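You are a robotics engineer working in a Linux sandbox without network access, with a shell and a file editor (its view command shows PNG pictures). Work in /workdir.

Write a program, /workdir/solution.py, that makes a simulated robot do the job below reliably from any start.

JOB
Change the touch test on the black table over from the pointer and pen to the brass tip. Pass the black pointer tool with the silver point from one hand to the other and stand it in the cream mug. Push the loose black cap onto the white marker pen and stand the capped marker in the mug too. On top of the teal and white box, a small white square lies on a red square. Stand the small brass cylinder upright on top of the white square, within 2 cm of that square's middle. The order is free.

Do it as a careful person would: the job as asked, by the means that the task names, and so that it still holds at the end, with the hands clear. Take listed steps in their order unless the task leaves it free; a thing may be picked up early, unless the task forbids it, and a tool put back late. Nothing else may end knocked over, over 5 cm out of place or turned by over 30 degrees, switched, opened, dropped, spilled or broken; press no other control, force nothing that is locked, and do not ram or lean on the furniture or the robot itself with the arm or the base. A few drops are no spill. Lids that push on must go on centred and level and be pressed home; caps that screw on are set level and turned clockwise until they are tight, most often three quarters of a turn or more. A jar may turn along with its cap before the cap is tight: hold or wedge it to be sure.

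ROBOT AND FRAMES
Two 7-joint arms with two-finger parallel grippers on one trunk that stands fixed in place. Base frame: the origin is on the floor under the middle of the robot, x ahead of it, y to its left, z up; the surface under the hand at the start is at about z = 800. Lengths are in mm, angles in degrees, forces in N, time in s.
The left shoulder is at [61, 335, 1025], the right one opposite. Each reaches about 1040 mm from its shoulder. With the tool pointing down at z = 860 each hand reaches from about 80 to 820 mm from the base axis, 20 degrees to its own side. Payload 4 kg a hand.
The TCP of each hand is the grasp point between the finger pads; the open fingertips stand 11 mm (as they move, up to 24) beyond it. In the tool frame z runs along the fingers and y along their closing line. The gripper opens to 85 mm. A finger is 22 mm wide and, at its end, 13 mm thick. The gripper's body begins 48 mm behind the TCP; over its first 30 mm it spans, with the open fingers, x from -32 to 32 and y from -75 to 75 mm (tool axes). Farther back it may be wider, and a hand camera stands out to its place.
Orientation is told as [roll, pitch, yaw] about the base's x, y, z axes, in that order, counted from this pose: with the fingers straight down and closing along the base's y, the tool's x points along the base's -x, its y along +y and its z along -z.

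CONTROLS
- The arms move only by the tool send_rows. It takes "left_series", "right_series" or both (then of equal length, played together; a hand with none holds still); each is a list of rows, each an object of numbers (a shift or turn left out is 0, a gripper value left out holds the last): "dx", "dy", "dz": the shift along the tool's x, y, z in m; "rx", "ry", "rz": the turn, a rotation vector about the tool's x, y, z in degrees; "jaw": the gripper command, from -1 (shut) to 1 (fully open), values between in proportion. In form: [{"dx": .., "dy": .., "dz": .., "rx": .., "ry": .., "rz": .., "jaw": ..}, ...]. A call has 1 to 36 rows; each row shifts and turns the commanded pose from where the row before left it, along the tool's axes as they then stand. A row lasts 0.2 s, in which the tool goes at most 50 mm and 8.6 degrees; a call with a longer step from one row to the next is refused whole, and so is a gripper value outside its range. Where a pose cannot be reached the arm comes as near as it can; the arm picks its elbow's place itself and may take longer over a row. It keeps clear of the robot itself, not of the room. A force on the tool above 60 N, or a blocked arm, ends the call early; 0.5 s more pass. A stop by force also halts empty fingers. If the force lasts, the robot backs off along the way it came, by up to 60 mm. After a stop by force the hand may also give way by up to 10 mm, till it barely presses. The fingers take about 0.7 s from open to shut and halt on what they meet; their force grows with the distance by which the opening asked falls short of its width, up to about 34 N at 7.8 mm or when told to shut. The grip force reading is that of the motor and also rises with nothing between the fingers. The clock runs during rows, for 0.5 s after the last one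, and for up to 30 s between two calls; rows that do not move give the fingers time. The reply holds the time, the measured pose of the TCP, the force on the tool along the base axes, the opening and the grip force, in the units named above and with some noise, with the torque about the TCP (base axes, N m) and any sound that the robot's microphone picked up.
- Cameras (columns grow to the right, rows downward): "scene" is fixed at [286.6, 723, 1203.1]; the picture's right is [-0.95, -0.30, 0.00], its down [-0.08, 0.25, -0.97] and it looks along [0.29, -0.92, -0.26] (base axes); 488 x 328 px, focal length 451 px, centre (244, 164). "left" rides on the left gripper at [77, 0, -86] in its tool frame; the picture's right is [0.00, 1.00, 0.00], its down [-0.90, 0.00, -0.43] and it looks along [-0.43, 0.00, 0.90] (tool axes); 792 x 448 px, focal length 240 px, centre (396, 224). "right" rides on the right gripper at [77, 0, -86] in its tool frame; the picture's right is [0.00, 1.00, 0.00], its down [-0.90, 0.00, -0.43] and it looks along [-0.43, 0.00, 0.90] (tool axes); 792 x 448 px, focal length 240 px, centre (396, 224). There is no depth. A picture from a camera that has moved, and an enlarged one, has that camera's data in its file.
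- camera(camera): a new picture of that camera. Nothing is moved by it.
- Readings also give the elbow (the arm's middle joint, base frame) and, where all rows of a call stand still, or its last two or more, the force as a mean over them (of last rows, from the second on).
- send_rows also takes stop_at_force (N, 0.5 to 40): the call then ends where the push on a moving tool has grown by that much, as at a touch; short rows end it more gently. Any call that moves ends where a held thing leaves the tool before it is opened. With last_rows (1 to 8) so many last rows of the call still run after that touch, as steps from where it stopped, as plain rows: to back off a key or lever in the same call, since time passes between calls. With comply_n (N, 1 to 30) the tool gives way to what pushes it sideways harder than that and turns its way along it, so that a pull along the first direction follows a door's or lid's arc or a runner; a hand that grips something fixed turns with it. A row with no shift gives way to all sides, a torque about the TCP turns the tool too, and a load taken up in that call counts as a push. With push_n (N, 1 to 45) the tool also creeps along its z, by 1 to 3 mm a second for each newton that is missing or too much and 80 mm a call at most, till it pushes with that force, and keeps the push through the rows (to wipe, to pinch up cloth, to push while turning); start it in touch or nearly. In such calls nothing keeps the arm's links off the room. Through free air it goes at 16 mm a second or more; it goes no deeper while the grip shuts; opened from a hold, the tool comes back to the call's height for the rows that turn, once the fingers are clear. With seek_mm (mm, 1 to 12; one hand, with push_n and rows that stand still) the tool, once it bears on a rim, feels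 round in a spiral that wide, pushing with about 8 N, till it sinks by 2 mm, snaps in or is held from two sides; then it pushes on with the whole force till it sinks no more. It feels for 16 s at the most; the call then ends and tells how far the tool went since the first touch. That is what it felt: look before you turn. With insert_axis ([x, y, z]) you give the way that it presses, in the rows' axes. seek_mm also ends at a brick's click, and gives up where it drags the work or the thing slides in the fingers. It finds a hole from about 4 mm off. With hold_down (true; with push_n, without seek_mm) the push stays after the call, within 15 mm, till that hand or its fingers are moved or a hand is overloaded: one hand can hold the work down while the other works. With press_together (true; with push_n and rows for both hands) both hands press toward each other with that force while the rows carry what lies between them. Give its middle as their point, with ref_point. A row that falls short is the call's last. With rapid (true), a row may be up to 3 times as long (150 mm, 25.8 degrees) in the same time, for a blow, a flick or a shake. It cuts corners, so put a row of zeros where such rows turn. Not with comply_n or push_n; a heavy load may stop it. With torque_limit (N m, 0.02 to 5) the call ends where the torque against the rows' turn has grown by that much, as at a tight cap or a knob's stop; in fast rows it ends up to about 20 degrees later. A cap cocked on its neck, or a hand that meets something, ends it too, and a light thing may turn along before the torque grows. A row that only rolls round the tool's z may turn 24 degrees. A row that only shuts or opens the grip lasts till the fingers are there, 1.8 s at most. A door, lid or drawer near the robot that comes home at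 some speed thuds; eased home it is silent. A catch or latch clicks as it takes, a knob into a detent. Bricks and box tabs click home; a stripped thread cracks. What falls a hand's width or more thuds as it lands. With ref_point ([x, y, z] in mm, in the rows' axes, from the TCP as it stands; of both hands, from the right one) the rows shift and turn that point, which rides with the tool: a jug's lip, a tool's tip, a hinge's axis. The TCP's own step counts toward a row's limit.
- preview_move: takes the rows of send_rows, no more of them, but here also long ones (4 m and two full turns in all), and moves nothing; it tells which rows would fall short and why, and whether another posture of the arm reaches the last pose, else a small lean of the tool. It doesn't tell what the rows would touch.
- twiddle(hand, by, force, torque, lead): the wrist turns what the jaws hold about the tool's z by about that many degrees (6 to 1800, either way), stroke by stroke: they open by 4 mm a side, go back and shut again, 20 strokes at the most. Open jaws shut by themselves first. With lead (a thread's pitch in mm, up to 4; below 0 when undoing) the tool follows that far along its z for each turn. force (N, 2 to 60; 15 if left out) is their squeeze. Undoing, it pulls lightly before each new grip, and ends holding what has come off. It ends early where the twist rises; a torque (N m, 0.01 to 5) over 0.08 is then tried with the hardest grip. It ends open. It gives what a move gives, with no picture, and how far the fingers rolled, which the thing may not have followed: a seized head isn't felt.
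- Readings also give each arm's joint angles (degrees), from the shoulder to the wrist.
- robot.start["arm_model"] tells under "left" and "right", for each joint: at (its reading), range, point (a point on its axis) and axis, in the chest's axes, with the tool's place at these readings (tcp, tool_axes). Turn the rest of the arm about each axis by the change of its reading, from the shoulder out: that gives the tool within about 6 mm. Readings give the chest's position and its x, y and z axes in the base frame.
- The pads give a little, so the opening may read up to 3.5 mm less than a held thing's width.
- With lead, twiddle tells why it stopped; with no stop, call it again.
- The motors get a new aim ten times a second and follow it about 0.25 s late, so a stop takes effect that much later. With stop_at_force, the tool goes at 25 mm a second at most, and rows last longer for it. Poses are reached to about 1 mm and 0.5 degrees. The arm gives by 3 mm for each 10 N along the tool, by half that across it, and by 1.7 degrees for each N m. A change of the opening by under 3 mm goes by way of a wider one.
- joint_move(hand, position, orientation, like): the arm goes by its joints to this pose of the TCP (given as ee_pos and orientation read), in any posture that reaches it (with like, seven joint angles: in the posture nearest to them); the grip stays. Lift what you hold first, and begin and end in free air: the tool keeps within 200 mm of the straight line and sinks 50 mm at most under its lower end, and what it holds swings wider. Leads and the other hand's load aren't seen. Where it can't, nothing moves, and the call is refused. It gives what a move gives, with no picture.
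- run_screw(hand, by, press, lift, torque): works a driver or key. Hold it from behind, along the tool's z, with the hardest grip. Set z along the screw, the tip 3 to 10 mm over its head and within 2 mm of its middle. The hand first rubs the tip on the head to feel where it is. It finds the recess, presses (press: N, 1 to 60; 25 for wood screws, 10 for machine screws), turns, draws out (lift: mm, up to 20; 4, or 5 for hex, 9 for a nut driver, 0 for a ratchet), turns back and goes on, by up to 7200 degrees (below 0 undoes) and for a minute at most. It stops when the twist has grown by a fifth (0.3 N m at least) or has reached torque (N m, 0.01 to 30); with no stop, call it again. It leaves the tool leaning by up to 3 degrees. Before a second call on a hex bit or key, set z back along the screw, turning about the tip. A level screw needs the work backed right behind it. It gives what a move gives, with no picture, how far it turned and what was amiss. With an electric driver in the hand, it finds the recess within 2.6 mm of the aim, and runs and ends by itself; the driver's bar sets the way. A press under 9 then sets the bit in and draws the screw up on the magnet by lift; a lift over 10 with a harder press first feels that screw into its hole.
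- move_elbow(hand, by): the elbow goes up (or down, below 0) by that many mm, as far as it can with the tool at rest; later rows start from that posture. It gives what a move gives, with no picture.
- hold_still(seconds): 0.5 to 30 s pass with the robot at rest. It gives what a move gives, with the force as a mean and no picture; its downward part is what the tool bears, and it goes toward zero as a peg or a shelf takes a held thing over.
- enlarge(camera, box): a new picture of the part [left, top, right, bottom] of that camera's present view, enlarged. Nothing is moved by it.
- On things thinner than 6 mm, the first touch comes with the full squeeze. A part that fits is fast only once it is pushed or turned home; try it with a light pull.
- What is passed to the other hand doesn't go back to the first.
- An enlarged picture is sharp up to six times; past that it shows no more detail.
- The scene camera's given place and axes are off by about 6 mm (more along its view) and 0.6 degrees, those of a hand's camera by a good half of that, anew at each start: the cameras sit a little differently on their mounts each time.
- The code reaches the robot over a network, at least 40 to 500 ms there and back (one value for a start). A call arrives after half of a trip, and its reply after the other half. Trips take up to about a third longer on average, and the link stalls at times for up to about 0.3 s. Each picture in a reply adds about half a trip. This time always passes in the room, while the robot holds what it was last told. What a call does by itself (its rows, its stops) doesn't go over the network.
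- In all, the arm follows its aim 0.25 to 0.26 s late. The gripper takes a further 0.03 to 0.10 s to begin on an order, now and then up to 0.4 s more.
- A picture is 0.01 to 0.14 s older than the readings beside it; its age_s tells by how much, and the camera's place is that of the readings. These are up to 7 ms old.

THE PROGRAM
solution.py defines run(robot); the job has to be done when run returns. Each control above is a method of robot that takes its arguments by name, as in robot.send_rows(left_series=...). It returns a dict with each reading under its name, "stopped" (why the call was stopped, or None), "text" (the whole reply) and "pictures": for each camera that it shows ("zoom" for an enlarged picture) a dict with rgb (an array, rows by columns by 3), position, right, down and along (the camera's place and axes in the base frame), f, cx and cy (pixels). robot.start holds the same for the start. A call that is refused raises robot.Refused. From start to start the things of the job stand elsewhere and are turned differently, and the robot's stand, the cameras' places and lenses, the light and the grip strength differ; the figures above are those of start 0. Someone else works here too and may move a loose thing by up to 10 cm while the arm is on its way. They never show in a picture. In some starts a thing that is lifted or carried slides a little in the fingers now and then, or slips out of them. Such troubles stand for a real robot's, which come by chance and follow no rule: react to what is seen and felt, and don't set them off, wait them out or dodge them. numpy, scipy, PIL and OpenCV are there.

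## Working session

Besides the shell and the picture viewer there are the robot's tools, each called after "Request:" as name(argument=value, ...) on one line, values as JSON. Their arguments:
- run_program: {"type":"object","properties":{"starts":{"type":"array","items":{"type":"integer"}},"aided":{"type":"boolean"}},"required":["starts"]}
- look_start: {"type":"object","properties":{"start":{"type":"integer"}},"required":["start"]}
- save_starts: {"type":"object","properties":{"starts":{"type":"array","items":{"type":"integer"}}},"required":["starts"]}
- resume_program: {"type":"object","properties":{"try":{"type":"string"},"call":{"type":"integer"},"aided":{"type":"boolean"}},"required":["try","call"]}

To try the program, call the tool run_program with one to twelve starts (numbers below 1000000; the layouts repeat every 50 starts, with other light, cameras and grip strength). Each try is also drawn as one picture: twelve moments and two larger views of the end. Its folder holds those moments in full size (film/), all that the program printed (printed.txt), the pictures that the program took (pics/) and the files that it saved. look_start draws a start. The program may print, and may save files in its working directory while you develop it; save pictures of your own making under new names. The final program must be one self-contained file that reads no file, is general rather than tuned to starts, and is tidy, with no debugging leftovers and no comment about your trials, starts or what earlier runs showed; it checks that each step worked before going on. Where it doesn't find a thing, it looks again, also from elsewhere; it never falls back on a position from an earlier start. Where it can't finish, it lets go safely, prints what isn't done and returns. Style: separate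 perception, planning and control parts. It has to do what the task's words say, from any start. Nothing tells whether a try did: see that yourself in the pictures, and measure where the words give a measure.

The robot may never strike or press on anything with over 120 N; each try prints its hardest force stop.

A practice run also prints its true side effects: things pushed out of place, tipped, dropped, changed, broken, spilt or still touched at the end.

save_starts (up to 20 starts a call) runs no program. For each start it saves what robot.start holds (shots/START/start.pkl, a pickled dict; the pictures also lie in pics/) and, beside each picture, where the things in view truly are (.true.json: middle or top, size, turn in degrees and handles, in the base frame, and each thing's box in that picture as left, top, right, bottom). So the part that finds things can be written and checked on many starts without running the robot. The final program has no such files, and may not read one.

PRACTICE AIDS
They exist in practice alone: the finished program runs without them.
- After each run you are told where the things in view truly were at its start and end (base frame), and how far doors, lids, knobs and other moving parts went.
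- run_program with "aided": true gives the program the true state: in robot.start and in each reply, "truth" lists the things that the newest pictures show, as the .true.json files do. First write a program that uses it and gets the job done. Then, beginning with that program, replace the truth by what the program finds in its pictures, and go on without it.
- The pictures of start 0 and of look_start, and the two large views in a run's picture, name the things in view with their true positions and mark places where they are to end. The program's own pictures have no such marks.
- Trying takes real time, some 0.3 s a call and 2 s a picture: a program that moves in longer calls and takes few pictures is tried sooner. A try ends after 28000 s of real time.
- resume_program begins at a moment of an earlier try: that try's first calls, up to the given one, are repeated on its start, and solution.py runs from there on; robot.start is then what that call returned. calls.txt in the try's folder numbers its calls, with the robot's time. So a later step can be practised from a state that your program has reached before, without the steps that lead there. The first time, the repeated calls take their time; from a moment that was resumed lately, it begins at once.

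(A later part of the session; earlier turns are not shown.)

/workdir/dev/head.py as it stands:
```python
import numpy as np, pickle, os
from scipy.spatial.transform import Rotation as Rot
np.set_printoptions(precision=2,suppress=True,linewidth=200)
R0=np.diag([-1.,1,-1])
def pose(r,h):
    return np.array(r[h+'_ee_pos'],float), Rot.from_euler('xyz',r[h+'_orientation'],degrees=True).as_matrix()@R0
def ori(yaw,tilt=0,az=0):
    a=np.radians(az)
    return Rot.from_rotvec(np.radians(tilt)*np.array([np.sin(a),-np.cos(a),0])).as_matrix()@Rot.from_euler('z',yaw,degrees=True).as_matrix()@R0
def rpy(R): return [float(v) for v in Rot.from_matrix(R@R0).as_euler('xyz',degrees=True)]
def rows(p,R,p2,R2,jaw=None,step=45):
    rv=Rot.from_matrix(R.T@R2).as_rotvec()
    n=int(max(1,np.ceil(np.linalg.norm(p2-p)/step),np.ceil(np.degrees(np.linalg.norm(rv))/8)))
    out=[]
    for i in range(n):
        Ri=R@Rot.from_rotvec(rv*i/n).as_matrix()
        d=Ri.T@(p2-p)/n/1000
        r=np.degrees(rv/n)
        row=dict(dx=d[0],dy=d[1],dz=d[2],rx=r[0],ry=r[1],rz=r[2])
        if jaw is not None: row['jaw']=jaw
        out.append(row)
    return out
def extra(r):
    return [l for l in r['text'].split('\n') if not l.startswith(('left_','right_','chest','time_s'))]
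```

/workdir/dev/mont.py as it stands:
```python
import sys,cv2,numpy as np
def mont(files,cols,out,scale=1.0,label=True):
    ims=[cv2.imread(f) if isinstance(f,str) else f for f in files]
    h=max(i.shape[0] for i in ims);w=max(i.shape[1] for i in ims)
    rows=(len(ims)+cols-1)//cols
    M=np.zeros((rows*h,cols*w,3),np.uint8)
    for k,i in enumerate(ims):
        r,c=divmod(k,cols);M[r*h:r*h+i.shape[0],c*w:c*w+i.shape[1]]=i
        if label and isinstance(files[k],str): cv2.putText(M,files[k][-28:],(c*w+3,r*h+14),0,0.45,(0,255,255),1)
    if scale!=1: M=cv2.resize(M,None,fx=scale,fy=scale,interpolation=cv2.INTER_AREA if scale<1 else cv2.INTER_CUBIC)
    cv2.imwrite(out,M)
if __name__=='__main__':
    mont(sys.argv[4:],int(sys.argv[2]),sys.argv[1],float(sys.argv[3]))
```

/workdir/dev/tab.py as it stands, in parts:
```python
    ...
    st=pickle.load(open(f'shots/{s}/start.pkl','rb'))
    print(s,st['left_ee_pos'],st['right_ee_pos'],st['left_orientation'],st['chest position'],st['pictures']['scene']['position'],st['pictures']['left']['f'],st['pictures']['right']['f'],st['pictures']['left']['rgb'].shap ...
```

View /workdir/dev/m1.png

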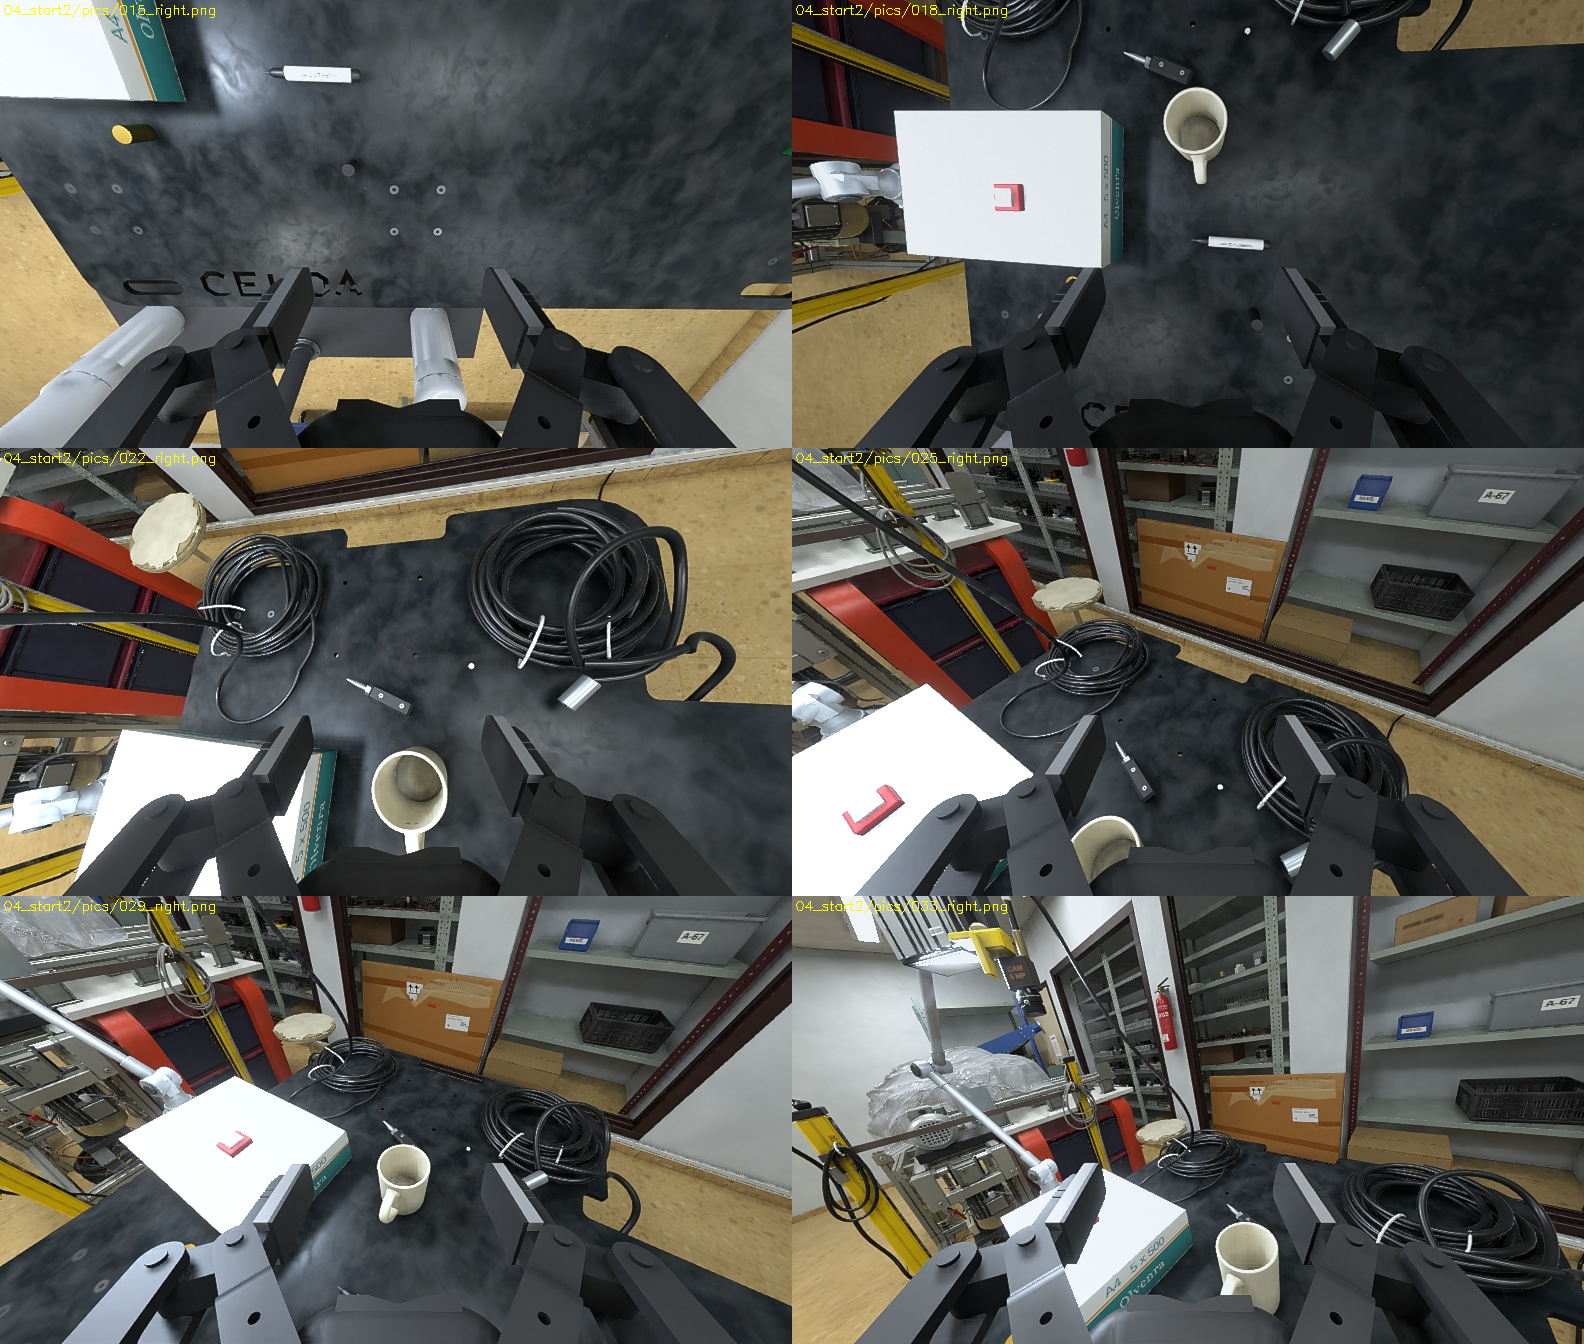

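View /workdir/dev/m2.png

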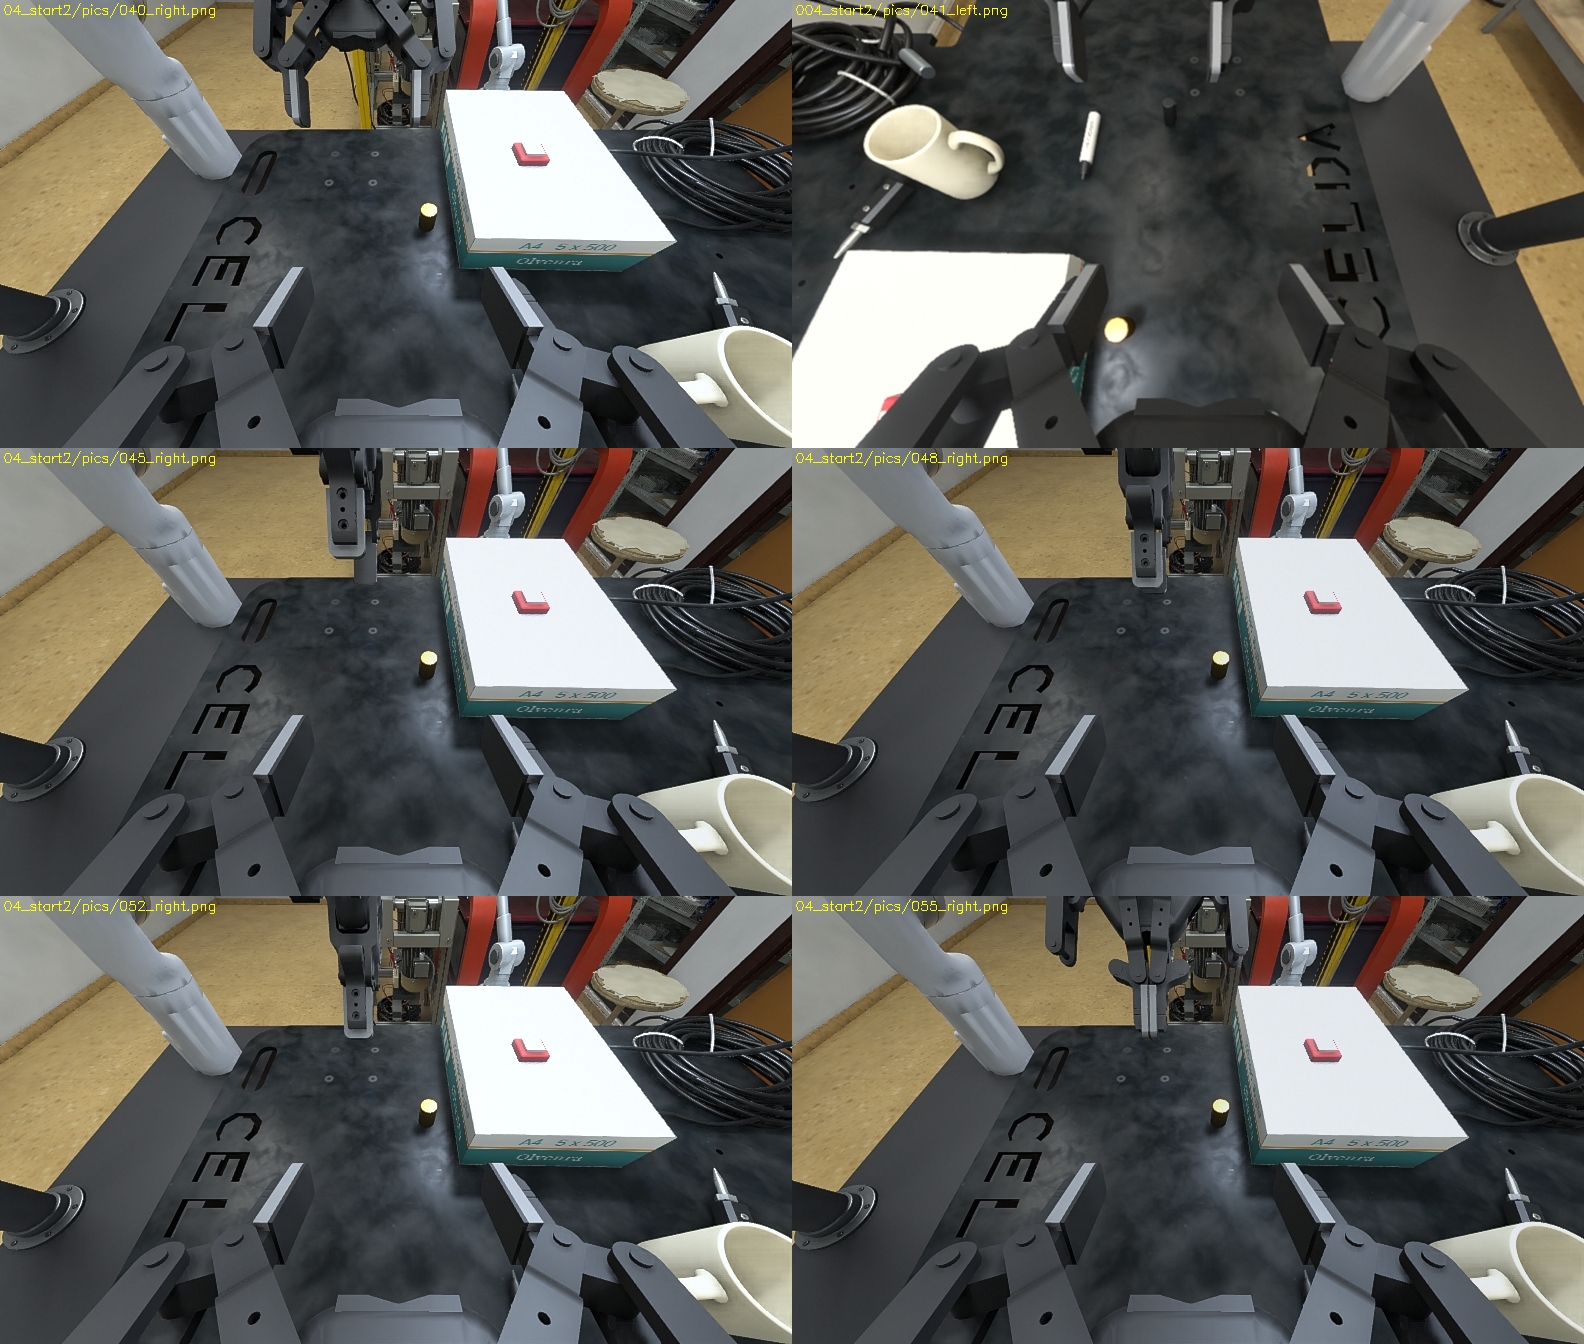

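```bash
cd /workdir; cat > dev/cam.py <<'E'
import json,cv2,numpy as np
def load(f):
    c=json.load(open(f[:-4]+'.json'))
    for k in('position','right','down','along'): c[k]=np.array(c[k],float)
    c['rgb']=cv2.imread(f)[:,:,::-1].copy();return c
def proj(c,P):
    d=np.asarray(P,float)-c['position'];z=d@c['along']
    return np.stack([c['cx']+c['f']*(d@c['right'])/z,c['cy']+c['f']*(d@c['down'])/z],-1)
def ray(c,u,v):
    d=c['along']+c['right']*(u-c['cx'])/c['f']+c['down']*(v-c['cy'])/c['f'];return d/np.linalg.norm(d)
def onz(c,u,v,z):
    d=ray(c,u,v);return c['position']+d*(z-c['position'][2])/d[2]
def tri(obs):
    A=np.zeros((3,3));b=np.zeros(3)
    for c,u,v in obs:
        d=ray(c,u,v);M=np.eye(3)-np.outer(d,d);A+=M;b+=M@c['position']
    return np.linalg.solve(A,b)
def rect(c,x0,x1,y0,y1,z,res=1.):
    X,Y=np.meshgrid(np.arange(x1,x0,-res),np.arange(y1,y0,-res),indexing='ij')
    uv=(proj(c,np.stack([X,Y,np.full_like(X,z)],-1))-.5).astype(np.float32)
    return cv2.remap(c['rgb'],uv[...,0],uv[...,1],cv2.INTER_CUBIC)
E
python3 - <<'E'
import sys;sys.path.insert(0,'dev')
from cam import *
c=load('runs/004_start2/pics/022_right.png')
im=rect(c,600.,1400.,-600.,600.,810)[:,:,::-1].copy()
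im=(255*(im/255.)**0.7).astype(np.uint8)
for x in range(600,1400,100): cv2.line(im,(0,1400-x),(1200,1400-x),(0,200,0),1);cv2.putText(im,str(x),(0,1400-x),0,.5,(0,255,255))
for y in range(-600,600,100): cv2.line(im,(600-y,0),(600-y,800),(0,200,0),1);cv2.putText(im,str(y),(600-y,15),0,.5,(0,255,255))
c=load('runs/004_start2/pics/033_right.png')
im2=c['rgb'][:,:,::-1].copy()
im2=cv2.resize(im2,None,fx=1.5,fy=1.5)
for P in [(640,190,z) for z in range(1200,1450,25)]+[(648,285,1375),(618,376,1364),(561,570,1195),(658,428,915),(708,215,1385),(886,123,1010),(904,160,909),(822,296,804)]:
    u=proj(c,P)*1.5;cv2.circle(im2,tuple(int(a) for a in u),2,(0,0,255),-1);cv2.putText(im2,str(P[2]),(int(u[0])+5,int(u[1])),0,.35,(0,255,0))
im2=np.pad(im2,((0,0),(0,1200-im2.shape[1]),(0,0)))
cv2.imwrite('dev/m1.png',np.vstack([im,im2]))
s=load('shots/10/pics/000_scene.png');s2=load('shots/7/pics/000_scene.png');s2['position']=s2['position']+[0,100,0]
c['position']=c['position']+[0,100,0]
print('lens bottom',tri([(s,309,66),(s2,385,42),(c,239,120)])-[0,100,0])
print('plug',tri([(load('runs/004_start2/pics/022_right.png'),580,245),(load('runs/004_start2/pics/029_right.png'),535,284),(load('runs/004_start2/pics/018_right.png'),549,41)]))
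E
```

```text
lens bottom [ 684.71659127  209.01925898 1227.37411863]
plug [ 857.07537972 -274.13711473  835.02797401]
```

View /workdir/dev/m1.png

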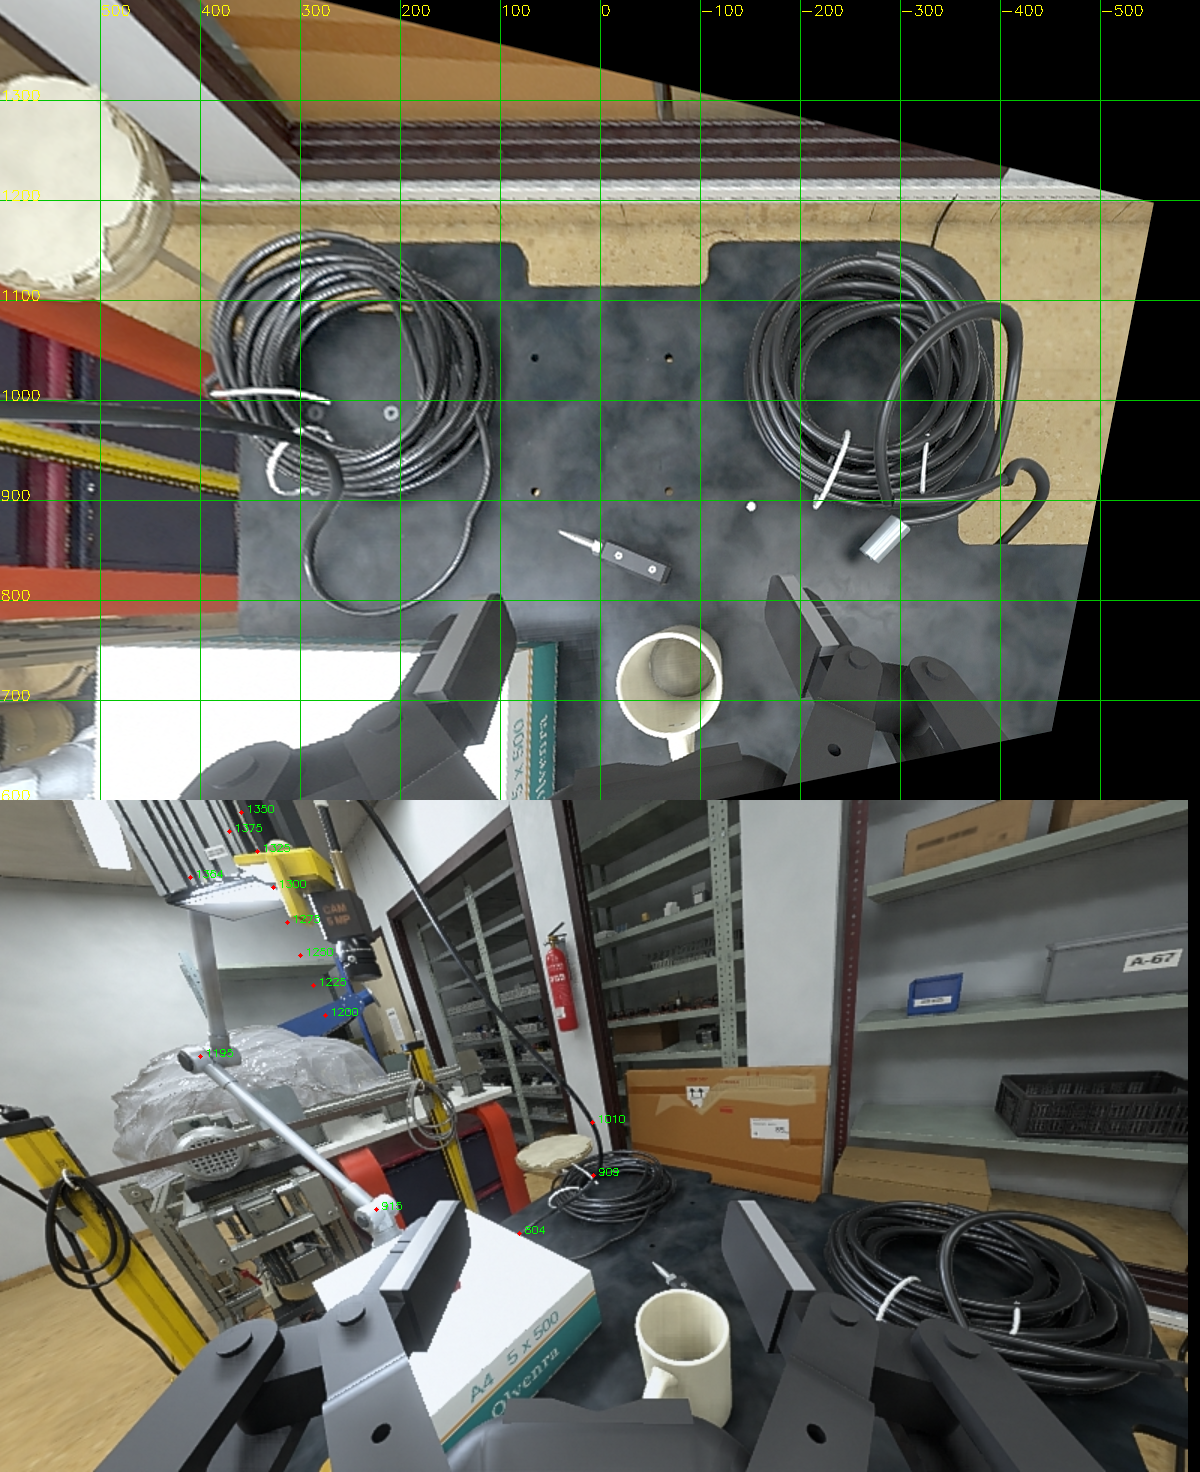

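```bash
cd /workdir; grep "ee_pos:" runs/003_start5/printed.txt | paste - - | head -20
cat dev/head.py > solution.py; cat >> solution.py <<'E'
RT=np.diag([1.,-1,-1])
def run(robot):
    r=robot.start
    T={t['name']:t for t in r['truth']}
    def show(tag,h):
        p,R=pose(r,h)
        print(tag,h,'t',r['time_s'],'p',p,'F',r['left_ft_force'],r['right_ft_force'],'w',r[h+'_gripper_width'],r[h+'_grip_force'],'q',r[h+'_joint angles'],r['stopped'],[e for e in extra(r) if 'allow' not in e])
    def go(h,p2,R2=None,jaw=None,step=40,**kw):
        nonlocal r
        p,R=pose(r,h)
        if R2 is None:R2=R
        p2=np.array(p2,float)
        r=robot.send_rows(**{h+'_series':rows(p,R,p2,R2,jaw,step)+[{'dx':0}]*2},**kw)
        show(str(p2),h)
    def jaw(h,v):
        nonlocal r
        r=robot.send_rows(**{h+'_series':[{'jaw':v}]+[{'dx':0}]*2}); show('jaw',h)
    def look(h,pt=None,half=100):
        if pt is None: x=robot.camera(camera=h)
        else:
            c=robot.camera(camera=h)['pictures'][h]
            d=np.array(pt)-c['position']
            u=c['cx']+c['f']*d@c['right']/(d@c['along']);v=c['cy']+c['f']*d@c['down']/(d@c['along'])
            x=robot.enlarge(camera=h,box=[int(u-half),int(max(0,v-half*.6)),int(u+half),int(v+half*.6)])
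        print('   truth',[(t['name'],t['centre'],t['yaw'],t['tilt']) for t in x['truth'] if 'marker' in t['name']])
    m=np.array(T['white marker pen']['centre'],float); c=np.array(T['black marker cap']['centre'],float)
    go('left',[400,200,1050],ori(120));go('left',[400,200,1050],ori(240))
    go('right',[400,-300,1050],ori(-120));go('right',[400,-300,1050],ori(-180))
    Rm=ori(268)
    go('left',[m[0],m[1]-5,900],Rm,jaw=0); look('left',m,120)
    go('left',[m[0],m[1]-5,826],Rm,stop_at_force=5)
    jaw('left',-1)
    go('left',[m[0],m[1]-5,920],Rm); look('left',pose(r,'left')[0]+[0,10,-17],200)
    RL=ori(90,65,-90)
    go('left',[400,80,920],ori(180,20,-90)); go('left',[400,80,920],RL)
    Rc=ori(-180+40,40,40)
    g=np.array([c[0],c[1],833.]);pc=g-Rc[:,2]*9
    go('right',pc-Rc[:,2]*90,Rc,jaw=0); look('right',c,60)
    go('right',pc,Rc,stop_at_force=5); jaw('right',-1)
    go('right',pc+[0,0,100]); look('right',g+[0,0,100],80)
    pl,Rl=pose(r,'left'); a=Rl[:,0]
    nib=pl+Rl[:,2]*17.5+a*69.5
    RR=ori(-90,65,90)
    def tcp(gap): return nib+a*(gap+33)-RR[:,2]*9
    go('right',tcp(15)+[0,-70,0],RR); look('left',nib,200); look('right',nib,200)
    go('right',tcp(10),RR); look('left',nib,100); look('right',nib,100)
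    for gap in list(range(0,-20,-5))+list(np.arange(-20,-40,-1.5)):
        go('right',tcp(gap),RR)
        if np.linalg.norm(r['right_ft_force'])>35: break
    look('left',nib,100)
    p,_=pose(r,'right')
    for k in range(1,8):
        go('right',p+a*k*2,RR)
        if np.array(r['right_ft_force'])@a<-3: break
    look('left',nib,100)
    jaw('left',0); go('left',pl-Rl[:,2]*80); look('left',pl,200); look('right',pl,200)
    r=robot.hold_still(seconds=1);show('hold','right')
E
```

```text
left_ee_pos: [399.5, 298.9, 1098.7]	right_ee_pos: [412.4, -203.5, 1118.5]
left_ee_pos: [399.7, 298.4, 1099.0]	right_ee_pos: [467.2, -81.3, 998.6]
left_ee_pos: [399.6, 298.4, 1099.1]	right_ee_pos: [490.6, -79.0, 901.9]
left_ee_pos: [399.6, 298.4, 1099.0]	right_ee_pos: [469.0, -79.4, 999.5]
left_ee_pos: [399.6, 298.5, 1099.1]	right_ee_pos: [593.0, -38.4, 999.6]
left_ee_pos: [399.5, 298.4, 1099.1]	right_ee_pos: [609.2, -32.9, 900.9]
left_ee_pos: [399.6, 298.4, 1099.1]	right_ee_pos: [597.8, -36.3, 996.7]
left_ee_pos: [399.7, 298.3, 1099.1]	right_ee_pos: [524.1, -45.9, 999.3]
left_ee_pos: [399.5, 298.5, 1099.1]	right_ee_pos: [545.2, -44.8, 903.5]
left_ee_pos: [399.6, 298.4, 1099.0]	right_ee_pos: [522.5, -46.3, 1003.2]
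left_ee_pos: [399.8, 298.5, 1098.9]	right_ee_pos: [401.5, -297.9, 1096.7]
left_ee_pos: [447.1, 202.2, 999.8]	right_ee_pos: [402.3, -297.5, 1096.5]
left_ee_pos: [638.8, 289.2, 954.0]	right_ee_pos: [402.6, -297.4, 1096.4]
left_ee_pos: [454.7, 201.1, 996.6]	right_ee_pos: [402.5, -297.3, 1096.5]
left_ee_pos: [401.6, 149.6, 1051.0]	right_ee_pos: [402.6, -297.3, 1096.4]
```

Request:
run_program(starts=[10], aided=true)

```text
start 10: the program ran to its end; ended at 107 s after 67 calls; force stops 0; side effects: marker/cap is still touched; picture: runs/005_start10/film.png
truly, at the start (base frame, mm): black pointer tool middle [865.0, 68.0, 811.0], turned 106.0 degrees; mug middle [683.0, -194.0, 847.0], turned -110.0 degrees; white marker pen middle [572.0, -36.0, 808.0], turned -2.0 degrees; brass test cylinder middle [445.0, 84.0, 820.0], turned 179.0 degrees; white square middle [640.0, 290.0, 894.0], turned 0.0 degrees; black marker cap middle [449.0, -80.0, 821.0], turned 0.0 degrees; red test square middle [640.0, 290.0, 886.0], turned 0.0 degrees; lamp head middle [648.0, 385.0, 1375.0], turned to 0.0 degrees (shut -25.0, open 25.0)
truly, at the end (base frame, mm): black pointer tool middle [865.0, 68.0, 811.0], turned 106.0 degrees; mug middle [683.0, -194.0, 847.0], turned -110.0 degrees; white marker pen middle [400.0, 54.0, 920.0], turned -98.0 degrees; brass test cylinder middle [445.0, 84.0, 820.0], turned 179.0 degrees; white square middle [640.0, 290.0, 894.0], turned 0.0 degrees; black marker cap middle [400.0, 30.0, 972.0], turned 46.0 degrees; red test square middle [640.0, 290.0, 886.0], turned 0.0 degrees; teal and white box middle [653.0, 317.0, 840.0], turned -1.0 degrees
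truly, parts that move: lamp head turns from -25 (shut) to 25 (open) degrees: 0 at the start, 0 to 0 on the way, 0 at the end; lamp swivel foot turns from -60 (shut) to 60 (open) degrees: 0 at the start, 0 to 0 on the way, 0 at the end
] w 18.4 21.2 q [-4.6, 32.5, -22.9, 123.3, -86.3, 50.7, 150.4] None []
[400.4   27.88 975.8 ] right t 85.2 p [401.2  27.4 976.8] F [1.2, 2.0, -16.6] [-2.4, -1.8, 15.8] w 18.4 21.7 q [-4.3, 32.3, -22.9, 123.5, -86.8, 50.1, 150.8] None []
[400.4   28.51 974.44] right t 86.7 p [401.1  27.9 975.3] F [1.2, 4.3, -18.1] [-2.6, -4.5, 18.3] w 18.4 20.5 q [-4.2, 32.5, -22.9, 123.2, -86.4, 50.0, 150.4] None ['heard: snap']
[400.39  29.15 973.08] right t 88.1 p [400.3  28.  973.8] F [0.4, 5.3, -20.8] [-1.7, -6.0, 20.4] w 18.4 20.7 q [-4.2, 32.8, -22.9, 123.6, -87.0, 50.0, 151.6] None []
   truth [('white marker pen', [400.0, 64.0, 911.0], -98.0, 28), ('black marker cap', [400.0, 37.0, 961.0], 46.0, 24)]
[400.31  27.16 975.61] right t 90.6 p [400.2  27.2 974.6] F [0.5, 4.5, -18.3] [-0.2, -4.4, 18.6] w 18.4 20.2 q [-4.3, 32.6, -22.9, 123.5, -86.6, 50.0, 151.1] None []
[400.32  26.32 977.43] right t 92.0 p [400.4  27.  976.2] F [0.6, 3.7, -14.9] [-0.5, -3.5, 16.0] w 18.4 20.4 q [-4.3, 32.5, -22.8, 123.2, -86.0, 50.3, 150.1] None []
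[400.33  25.47 979.24] right t 93.5 p [400.1  26.  977.5] F [-1.2, 1.2, -10.6] [0.7, -1.0, 11.2] w 18.4 20.6 q [-4.4, 32.1, -22.8, 123.3, -85.9, 50.3, 149.9] None []
[400.34  24.63 981.06] right t 94.9 p [400.   25.2 978.8] F [-1.0, -2.4, -6.4] [0.0, 1.8, 6.1] w 18.4 21.1 q [-4.5, 31.8, -22.8, 123.4, -85.8, 50.3, 149.9] None []
[400.34  23.79 982.87] right t 96.4 p [400.1  25.  981.2] F [-0.7, -4.1, -1.5] [0.7, 4.0, 0.5] w 18.4 20.9 q [-4.6, 31.5, -22.8, 123.1, -85.3, 50.6, 149.0] None []
[400.35  22.95 984.68] right t 97.8 p [399.7  23.7 983.6] F [-1.3, -6.7, 3.4] [1.2, 5.9, -3.0] w 18.4 21.2 q [-4.8, 31.1, -22.7, 123.1, -84.8, 50.8, 148.3] None []
   truth [('white marker pen', [400.0, 58.0, 920.0], -98.0, 27), ('black marker cap', [399.0, 33.0, 971.0], 46.0, 24)]
jaw left t 101.4 p [399.5  75.  924.5] F [-0.3, 1.3, -0.6] [0.0, 0.9, -0.1] w 42.6 0.1 q [-49.7, 74.2, -78.6, 125.5, 18.2, 16.8, 71.3] None []
[400.04 152.26 953.18] left t 103.2 p [400.9 156.3 948.7] F [0.6, 0.0, -0.4] [-0.6, -0.4, 0.4] w 42.6 0.0 q [-63.0, 75.2, -84.7, 121.6, 16.7, 34.0, 74.1] None []
   truth [('white marker pen', [400.0, 54.0, 920.0], -98.0, 24), ('black marker cap', [400.0, 30.0, 972.0], 46.0, 24)]
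   truth [('white marker pen', [400.0, 54.0, 920.0], -98.0, 24), ('black marker cap', [399.0, 30.0, 972.0], 46.0, 24)]
hold right t 107.2 p [400.2  21.  984.7] F [0.4, 0.4, -0.9] [-0.5, 0.5, -0.6] w 18.4 20.9 q [-5.0, 30.7, -22.5, 122.9, -83.8, 51.0, 147.1] None []
```

```bash
cd /workdir; D=$(ls -d runs/* | tail -1); echo $D; ls $D/pics | grep png| tr '\n' ' '; cut -c1-400 $D/printed.txt | sed 's/q \[[^]]*\]//'; python3 dev/mont.py dev/m1.png 3 0.8 $D/pics/*zoom.png
```

```text
runs/005_start10
000_left.png 000_right.png 000_scene.png 008_left.png 009_zoom.png 014_left.png 015_zoom.png 021_right.png 022_zoom.png 027_right.png 028_zoom.png 031_left.png 032_zoom.png 033_right.png 034_zoom.png 036_left.png 037_zoom.png 038_right.png 040_zoom.png 063_left.png 064_zoom.png 073_left.png 074_zoom.png 078_left.png 079_zoom.png 080_right.png 081_zoom.png [ 400.  200. 1050.] left t 4.1 p [ 400.8  200.  1050.1] F [0.6, -0.8, 0.5] [-0.1, -0.8, 0.2] w 85.3 0.1  None []
[ 400.  200. 1050.] left t 8.6 p [ 400.   199.8 1050.1] F [-0.8, 0.2, 0.7] [0.5, -0.1, 0.0] w 85.3 0.1  None []
[ 400. -300. 1050.] right t 12.8 p [ 399.9 -300.6 1049.7] F [0.0, -0.1, 0.6] [0.2, 0.1, -0.8] w 85.2 0.1  None []
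[ 400. -300. 1050.] right t 15.7 p [ 399.9 -299.7 1049.2] F [-0.3, 0.0, 1.0] [0.3, 0.0, 0.1] w 85.2 0.1  None []
[572. -41. 900.] left t 18.8 p [571.7 -39.7 899. ] F [-0.2, 0.5, 0.5] [0.0, -0.1, 0.0] w 43.2 0.1  None []
   truth [('white marker pen', [572.0, -36.0, 808.0], -2.0, 90), ('black marker cap', [449.0, -80.0, 821.0], 0.0, 0)]
[572. -41. 826.] left t 24.0 p [573.7 -41.  825.8] F [0.0, 0.6, 0.4] [-0.6, 0.3, -0.2] w 43.2 0.0  None []
jaw left t 25.9 p [573.5 -41.3 825.8] F [-0.3, 1.0, 0.1] [-0.2, 0.7, 0.7] w 16.7 21.4  None []
[572. -41. 920.] left t 27.7 p [570.  -40.6 921. ] F [0.5, -0.5, -0.1] [-0.1, 0.0, -0.4] w 16.7 20.7  None []
   truth [('white marker pen', [570.0, -35.0, 903.0], -4.0, 90), ('black marker cap', [449.0, -80.0, 821.0], 0.0, 0)]
[400.  80. 920.] left t 32.4 p [400.   79.4 918.5] F [-0.2, -0.5, -0.3] [0.1, 0.1, -0.1] w 16.7 20.6  None []
[400.  80. 920.] left t 36.2 p [400.2  79.7 919.5] F [0.3, 0.0, 0.2] [0.4, -0.3, 0.3] w 16.7 21.2  None []
[ 400.25 -120.9   908.84] right t 42.4 p [ 401.6 -120.3  909.9] F [0.1, 0.2, -0.5] [-0.3, 0.3, 0.2] w 42.7 0.0  None []
   truth [('white marker pen', [400.0, 62.0, 917.0], -97.0, 25), ('black marker cap', [449.0, -80.0, 821.0], 0.0, 0)]
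[444.57 -83.72 839.89] right t 48.3 p [445.3 -82.8 838.4] F [-0.2, 0.0, -0.4] [-1.2, 0.4, 0.1] w 42.7 0.0  None []
jaw right t 50.2 p [444.9 -83.  838.4] F [-0.7, 0.7, -0.5] [0.0, -0.3, 0.5] w 18.4 20.7  None []
[444.57 -83.72 939.89] right t 52.2 p [445.2 -84.6 939.5] F [0.0, 0.2, 0.3] [-0.6, 0.5, -0.3] w 18.4 20.6  None []
   truth [('white marker pen', [400.0, 62.0, 917.0], -97.0, 25), ('black marker cap', [448.0, -81.0, 922.0], 0.0, 0)]
[ 400.63  -63.8  1022.51] right t 56.0 p [ 401.   -64.3 1023.8] F [0.6, -0.4, -0.5] [-0.7, 0.1, -0.3] w 18.4 20.7  None []
   truth [('white marker pen', [400.0, 62.0, 917.0], -97.0, 25), ('black marker cap', [400.0, -56.0, 1010.0], 47.0, 20)]
   truth [('white marker pen', [400.0, 62.0, 917.0], -97.0, 25), ('black marker cap', [400.0, -56.0, 1010.0], 47.0, 20)]
[ 400.61    8.31 1017.98] right t 59.8 p [ 399.9    7.3 1018.6] F [0.0, -0.2, -0.2] [1.1, 0.8, -0.3] w 18.4 20.8  None []
   truth [('white marker pen', [400.0, 62.0, 917.0], -97.0, 25), ('black marker cap', [399.0, 16.0, 1005.0], 47.0, 21)]
   truth [('white marker pen', [400.0, 62.0, 917.0], -97.0, 25), ('black marker cap', [399.0, 16.0, 1005.0], 47.0, 21)]
[ 400.57   12.52 1008.91] right t 63.4 p [ 400.    13.  1008.7] F [0.6, 0.3, 0.3] [-0.3, -0.7, -0.2] w 18.4 20.9  None []
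[ 400.54   14.62 1004.37] right t 64.9 p [ 400.5   15.1 1004.4] F [-0.2, 0.9, 1.0] [0.6, -0.3, 0.4] w 18.4 20.6  None []
[400.52  16.73 999.84] right t 66.3 p [ 401.    16.5 1000.1] F [-0.3, -0.2, -0.9] [1.0, -0.8, 1.5] w 18.4 20.7  None []
[400.5   18.83 995.3 ] right t 67.8 p [400.7  20.5 996. ] F [0.2, -1.0, -2.5] [-0.8, -0.2, 2.5] w 18.4 21.0  None []
[400.48  20.94 990.77] right t 69.2 p [399.9  22.6 990.6] F [1.3, -3.6, -2.6] [-0.3, 3.2, 1.9] w 18.4 20.8  None []
[400.47  21.57 989.41] right t 70.7 p [400.   22.  989.2] F [0.8, -4.1, -3.3] [-0.3, 3.5, 3.2] w 18.4 20.7  None []
[400.46  22.2  988.05] right t 72.1 p [399.9  22.1 988.9] F [1.1, -4.0, -3.2] [-1.4, 4.0, 2.4] w 18.4 20.9  None []
[400.46  22.83 986.69] right t 73.6 p [400.8  22.6 986.8] F [1.6, -4.6, -3.6] [-1.1, 4.3, 3.6] w 18.4 20.5  None []
[400.45  23.46 985.32] right t 75.0 p [401.2  23.3 985.6] F [2.2, -4.1, -4.3] [-1.8, 4.4, 3.2] w 18.4 20.7  None []
[400.44  24.09 983.96] right t 76.5 p [400.3  24.2 983.5] F [0.4, -4.4, -4.8] [-1.2, 4.8, 4.9] w 18.4 21.1  None []
[400.44  24.73 982.6 ] right t 77.9 p [400.8  24.8 982.5] F [0.9, -4.0, -3.4] [-1.2, 4.8, 4.1] w 18.4 20.6  None []
[400.43  25.36 981.24] right t 79.4 p [400.2  25.2 981.6] F [1.3, -4.9, -4.4] [-0.7, 6.3, 4.8] w 18.4 21.0  None []
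[400.42  25.99 979.88] right t 80.8 p [399.9  25.4 981. ] F [1.4, -3.9, -5.9] [-1.0, 3.3, 5.4] w 18.4 21.0  None []
[400.42  26.62 978.52] right t 82.3 p [400.9  26.  979.4] F [1.4, -4.1, -9.2] [-1.7, 3.8, 7.6] w 18.4 20.6  None []
[400.41  27.25 977.16] right t 83.7 p [401.1  26.8 978.6] F [1.7, 0.3, -12.3] [-1.3, 0.6, 12.4] w 18.4 21.2  None []
[400.4   27.88 975.8 ] right t 85.2 p [401.2  27.4 976.8] F [1.2, 2.0, -16.6] [-2.4, -1.8, 15.8] w 18.4 21.7  None []
[400.4   28.51 974.44] right t 86.7 p [401.1  27.9 975.3] F [1.2, 4.3, -18.1] [-2.6, -4.5, 18.3] w 18.4 20.5  None ['heard: snap']
[400.39  29.15 973.08] right t 88.1 p [400.3  28.  973.8] F [0.4, 5.3, -20.8] [-1.7, -6.0, 20.4] w 18.4 20.7  None []
   truth [('white marker pen', [400.0, 64.0, 911.0], -98.0, 28), ('black marker cap', [400.0, 37.0, 961.0], 46.0, 24)]
[400.31  27.16 975.61] right t 90.6 p [400.2  27.2 974.6] F [0.5, 4.5, -18.3] [-0.2, -4.4, 18.6] w 18.4 20.2  None []
[400.32  26.32 977.43] right t 92.0 p [400.4  27.  976.2] F [0.6, 3.7, -14.9] [-0.5, -3.5, 16.0] w 18.4 20.4  None []
[400.33  25.47 979.24] right t 93.5 p [400.1  26.  977.5] F [-1.2, 1.2, -10.6] [0.7, -1.0, 11.2] w 18.4 20.6  None []
[400.34  24.63 981.06] right t 94.9 p [400.   25.2 978.8] F [-1.0, -2.4, -6.4] [0.0, 1.8, 6.1] w 18.4 21.1  None []
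[400.34  23.79 982.87] right t 96.4 p [400.1  25.  981.2] F [-0.7, -4.1, -1.5] [0.7, 4.0, 0.5] w 18.4 20.9  None []
[400.35  22.95 984.68] right t 97.8 p [399.7  23.7 983.6] F [-1.3, -6.7, 3.4] [1.2, 5.9, -3.0] w 18.4 21.2  None []
   truth [('white marker pen', [400.0, 58.0, 920.0], -98.0, 27), ('black marker cap', [399.0, 33.0, 971.0], 46.0, 24)]
jaw left t 101.4 p [399.5  75.  924.5] F [-0.3, 1.3, -0.6] [0.0, 0.9, -0.1] w 42.6 0.1  None []
[400.04 152.26 953.18] left t 103.2 p [400.9 156.3 948.7] F [0.6, 0.0, -0.4] [-0.6, -0.4, 0.4] w 42.6 0.0  None []
   truth [('white marker pen', [400.0, 54.0, 920.0], -98.0, 24), ('black marker cap', [400.0, 30.0, 972.0], 46.0, 24)]
   truth [('white marker pen', [400.0, 54.0, 920.0], -98.0, 24), ('black marker cap', [399.0, 30.0, 972.0], 46.0, 24)]
hold right t 107.2 p [400.2  21.  984.7] F [0.4, 0.4, -0.9] [-0.5, 0.5, -0.6] w 18.4 20.9  None []
```

View /workdir/dev/m1.png

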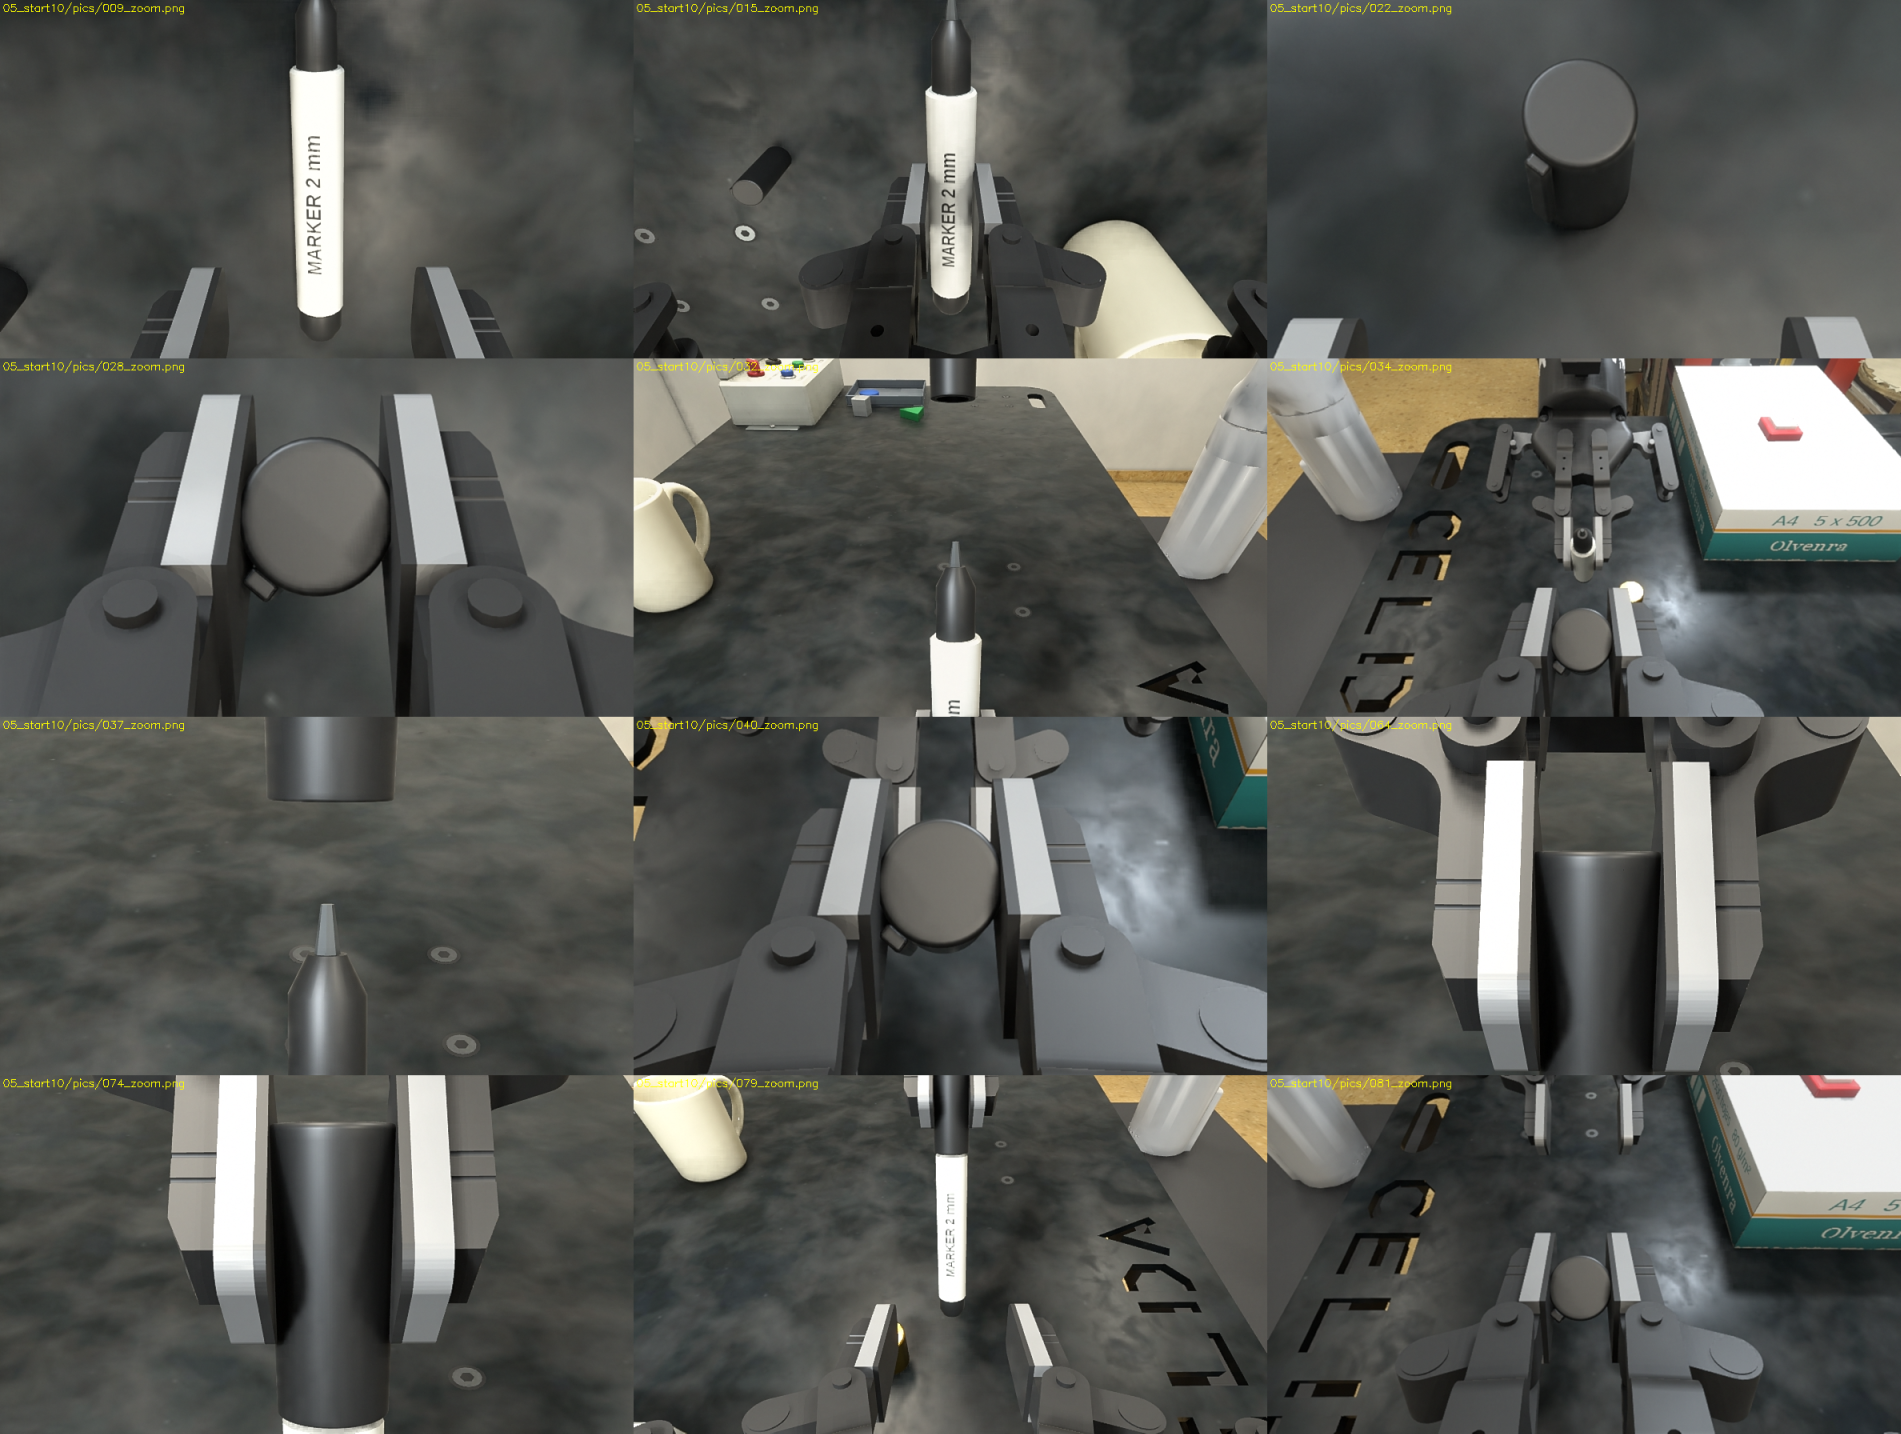

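```bash
cd /workdir; cat dev/head.py > solution.py; cat >> solution.py <<'E'
def run(robot):
    r=robot.start
    T={t['name']:t for t in r['truth']}
    cmd={h:pose(r,h) for h in('left','right')}
    shots=[('start',h,r['pictures'][h],pose(r,h)) for h in ('left','right')]
    def go(**tg):
        nonlocal r
        rs={h:rows(*cmd[h],np.array(p,float),R) for h,(p,R) in tg.items()}
        n=max(len(x) for x in rs.values())+1
        r=robot.send_rows(**{h+'_series':x+[{'dx':0}]*(n-len(x)) for h,x in rs.items()})
        for h,(p,R) in tg.items():
            cmd[h]=(np.array(p,float),R)
            print(h,p,pose(r,h)[0]-p,r[h+'_joint angles'],[e for e in extra(r) if 'allow' not in e])
    def shot(tag,h,box=None):
        x=robot.camera(camera=h) if box is None else robot.enlarge(camera=h,box=box)
        for t in x['truth']: T[t['name']]=t
        shots.append((tag,h,x['pictures'][h if box is None else 'zoom'],pose(r,h)))
    go(left=([380,170,1040],ori(90)),right=([380,-200,1040],ori(-90)))
    shot('mid','left');shot('mid','right')
    go(left=([360,110,1040],ori(180,25,-20)),right=([360,-220,1040],ori(-180,25,10)))
    for h in('left','right'): shot('near',h);shot('nearz',h,[198,56,594,280])
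    go(left=([600,40,1020],ori(170,35,-25)),right=([620,-230,1020],ori(-180,35,10)))
    for h in('left','right'): shot('far',h);shot('farz',h,[198,56,594,280])
    pickle.dump((shots,T),open('shots.pkl','wb'))
E
```

```text
(no output)
```

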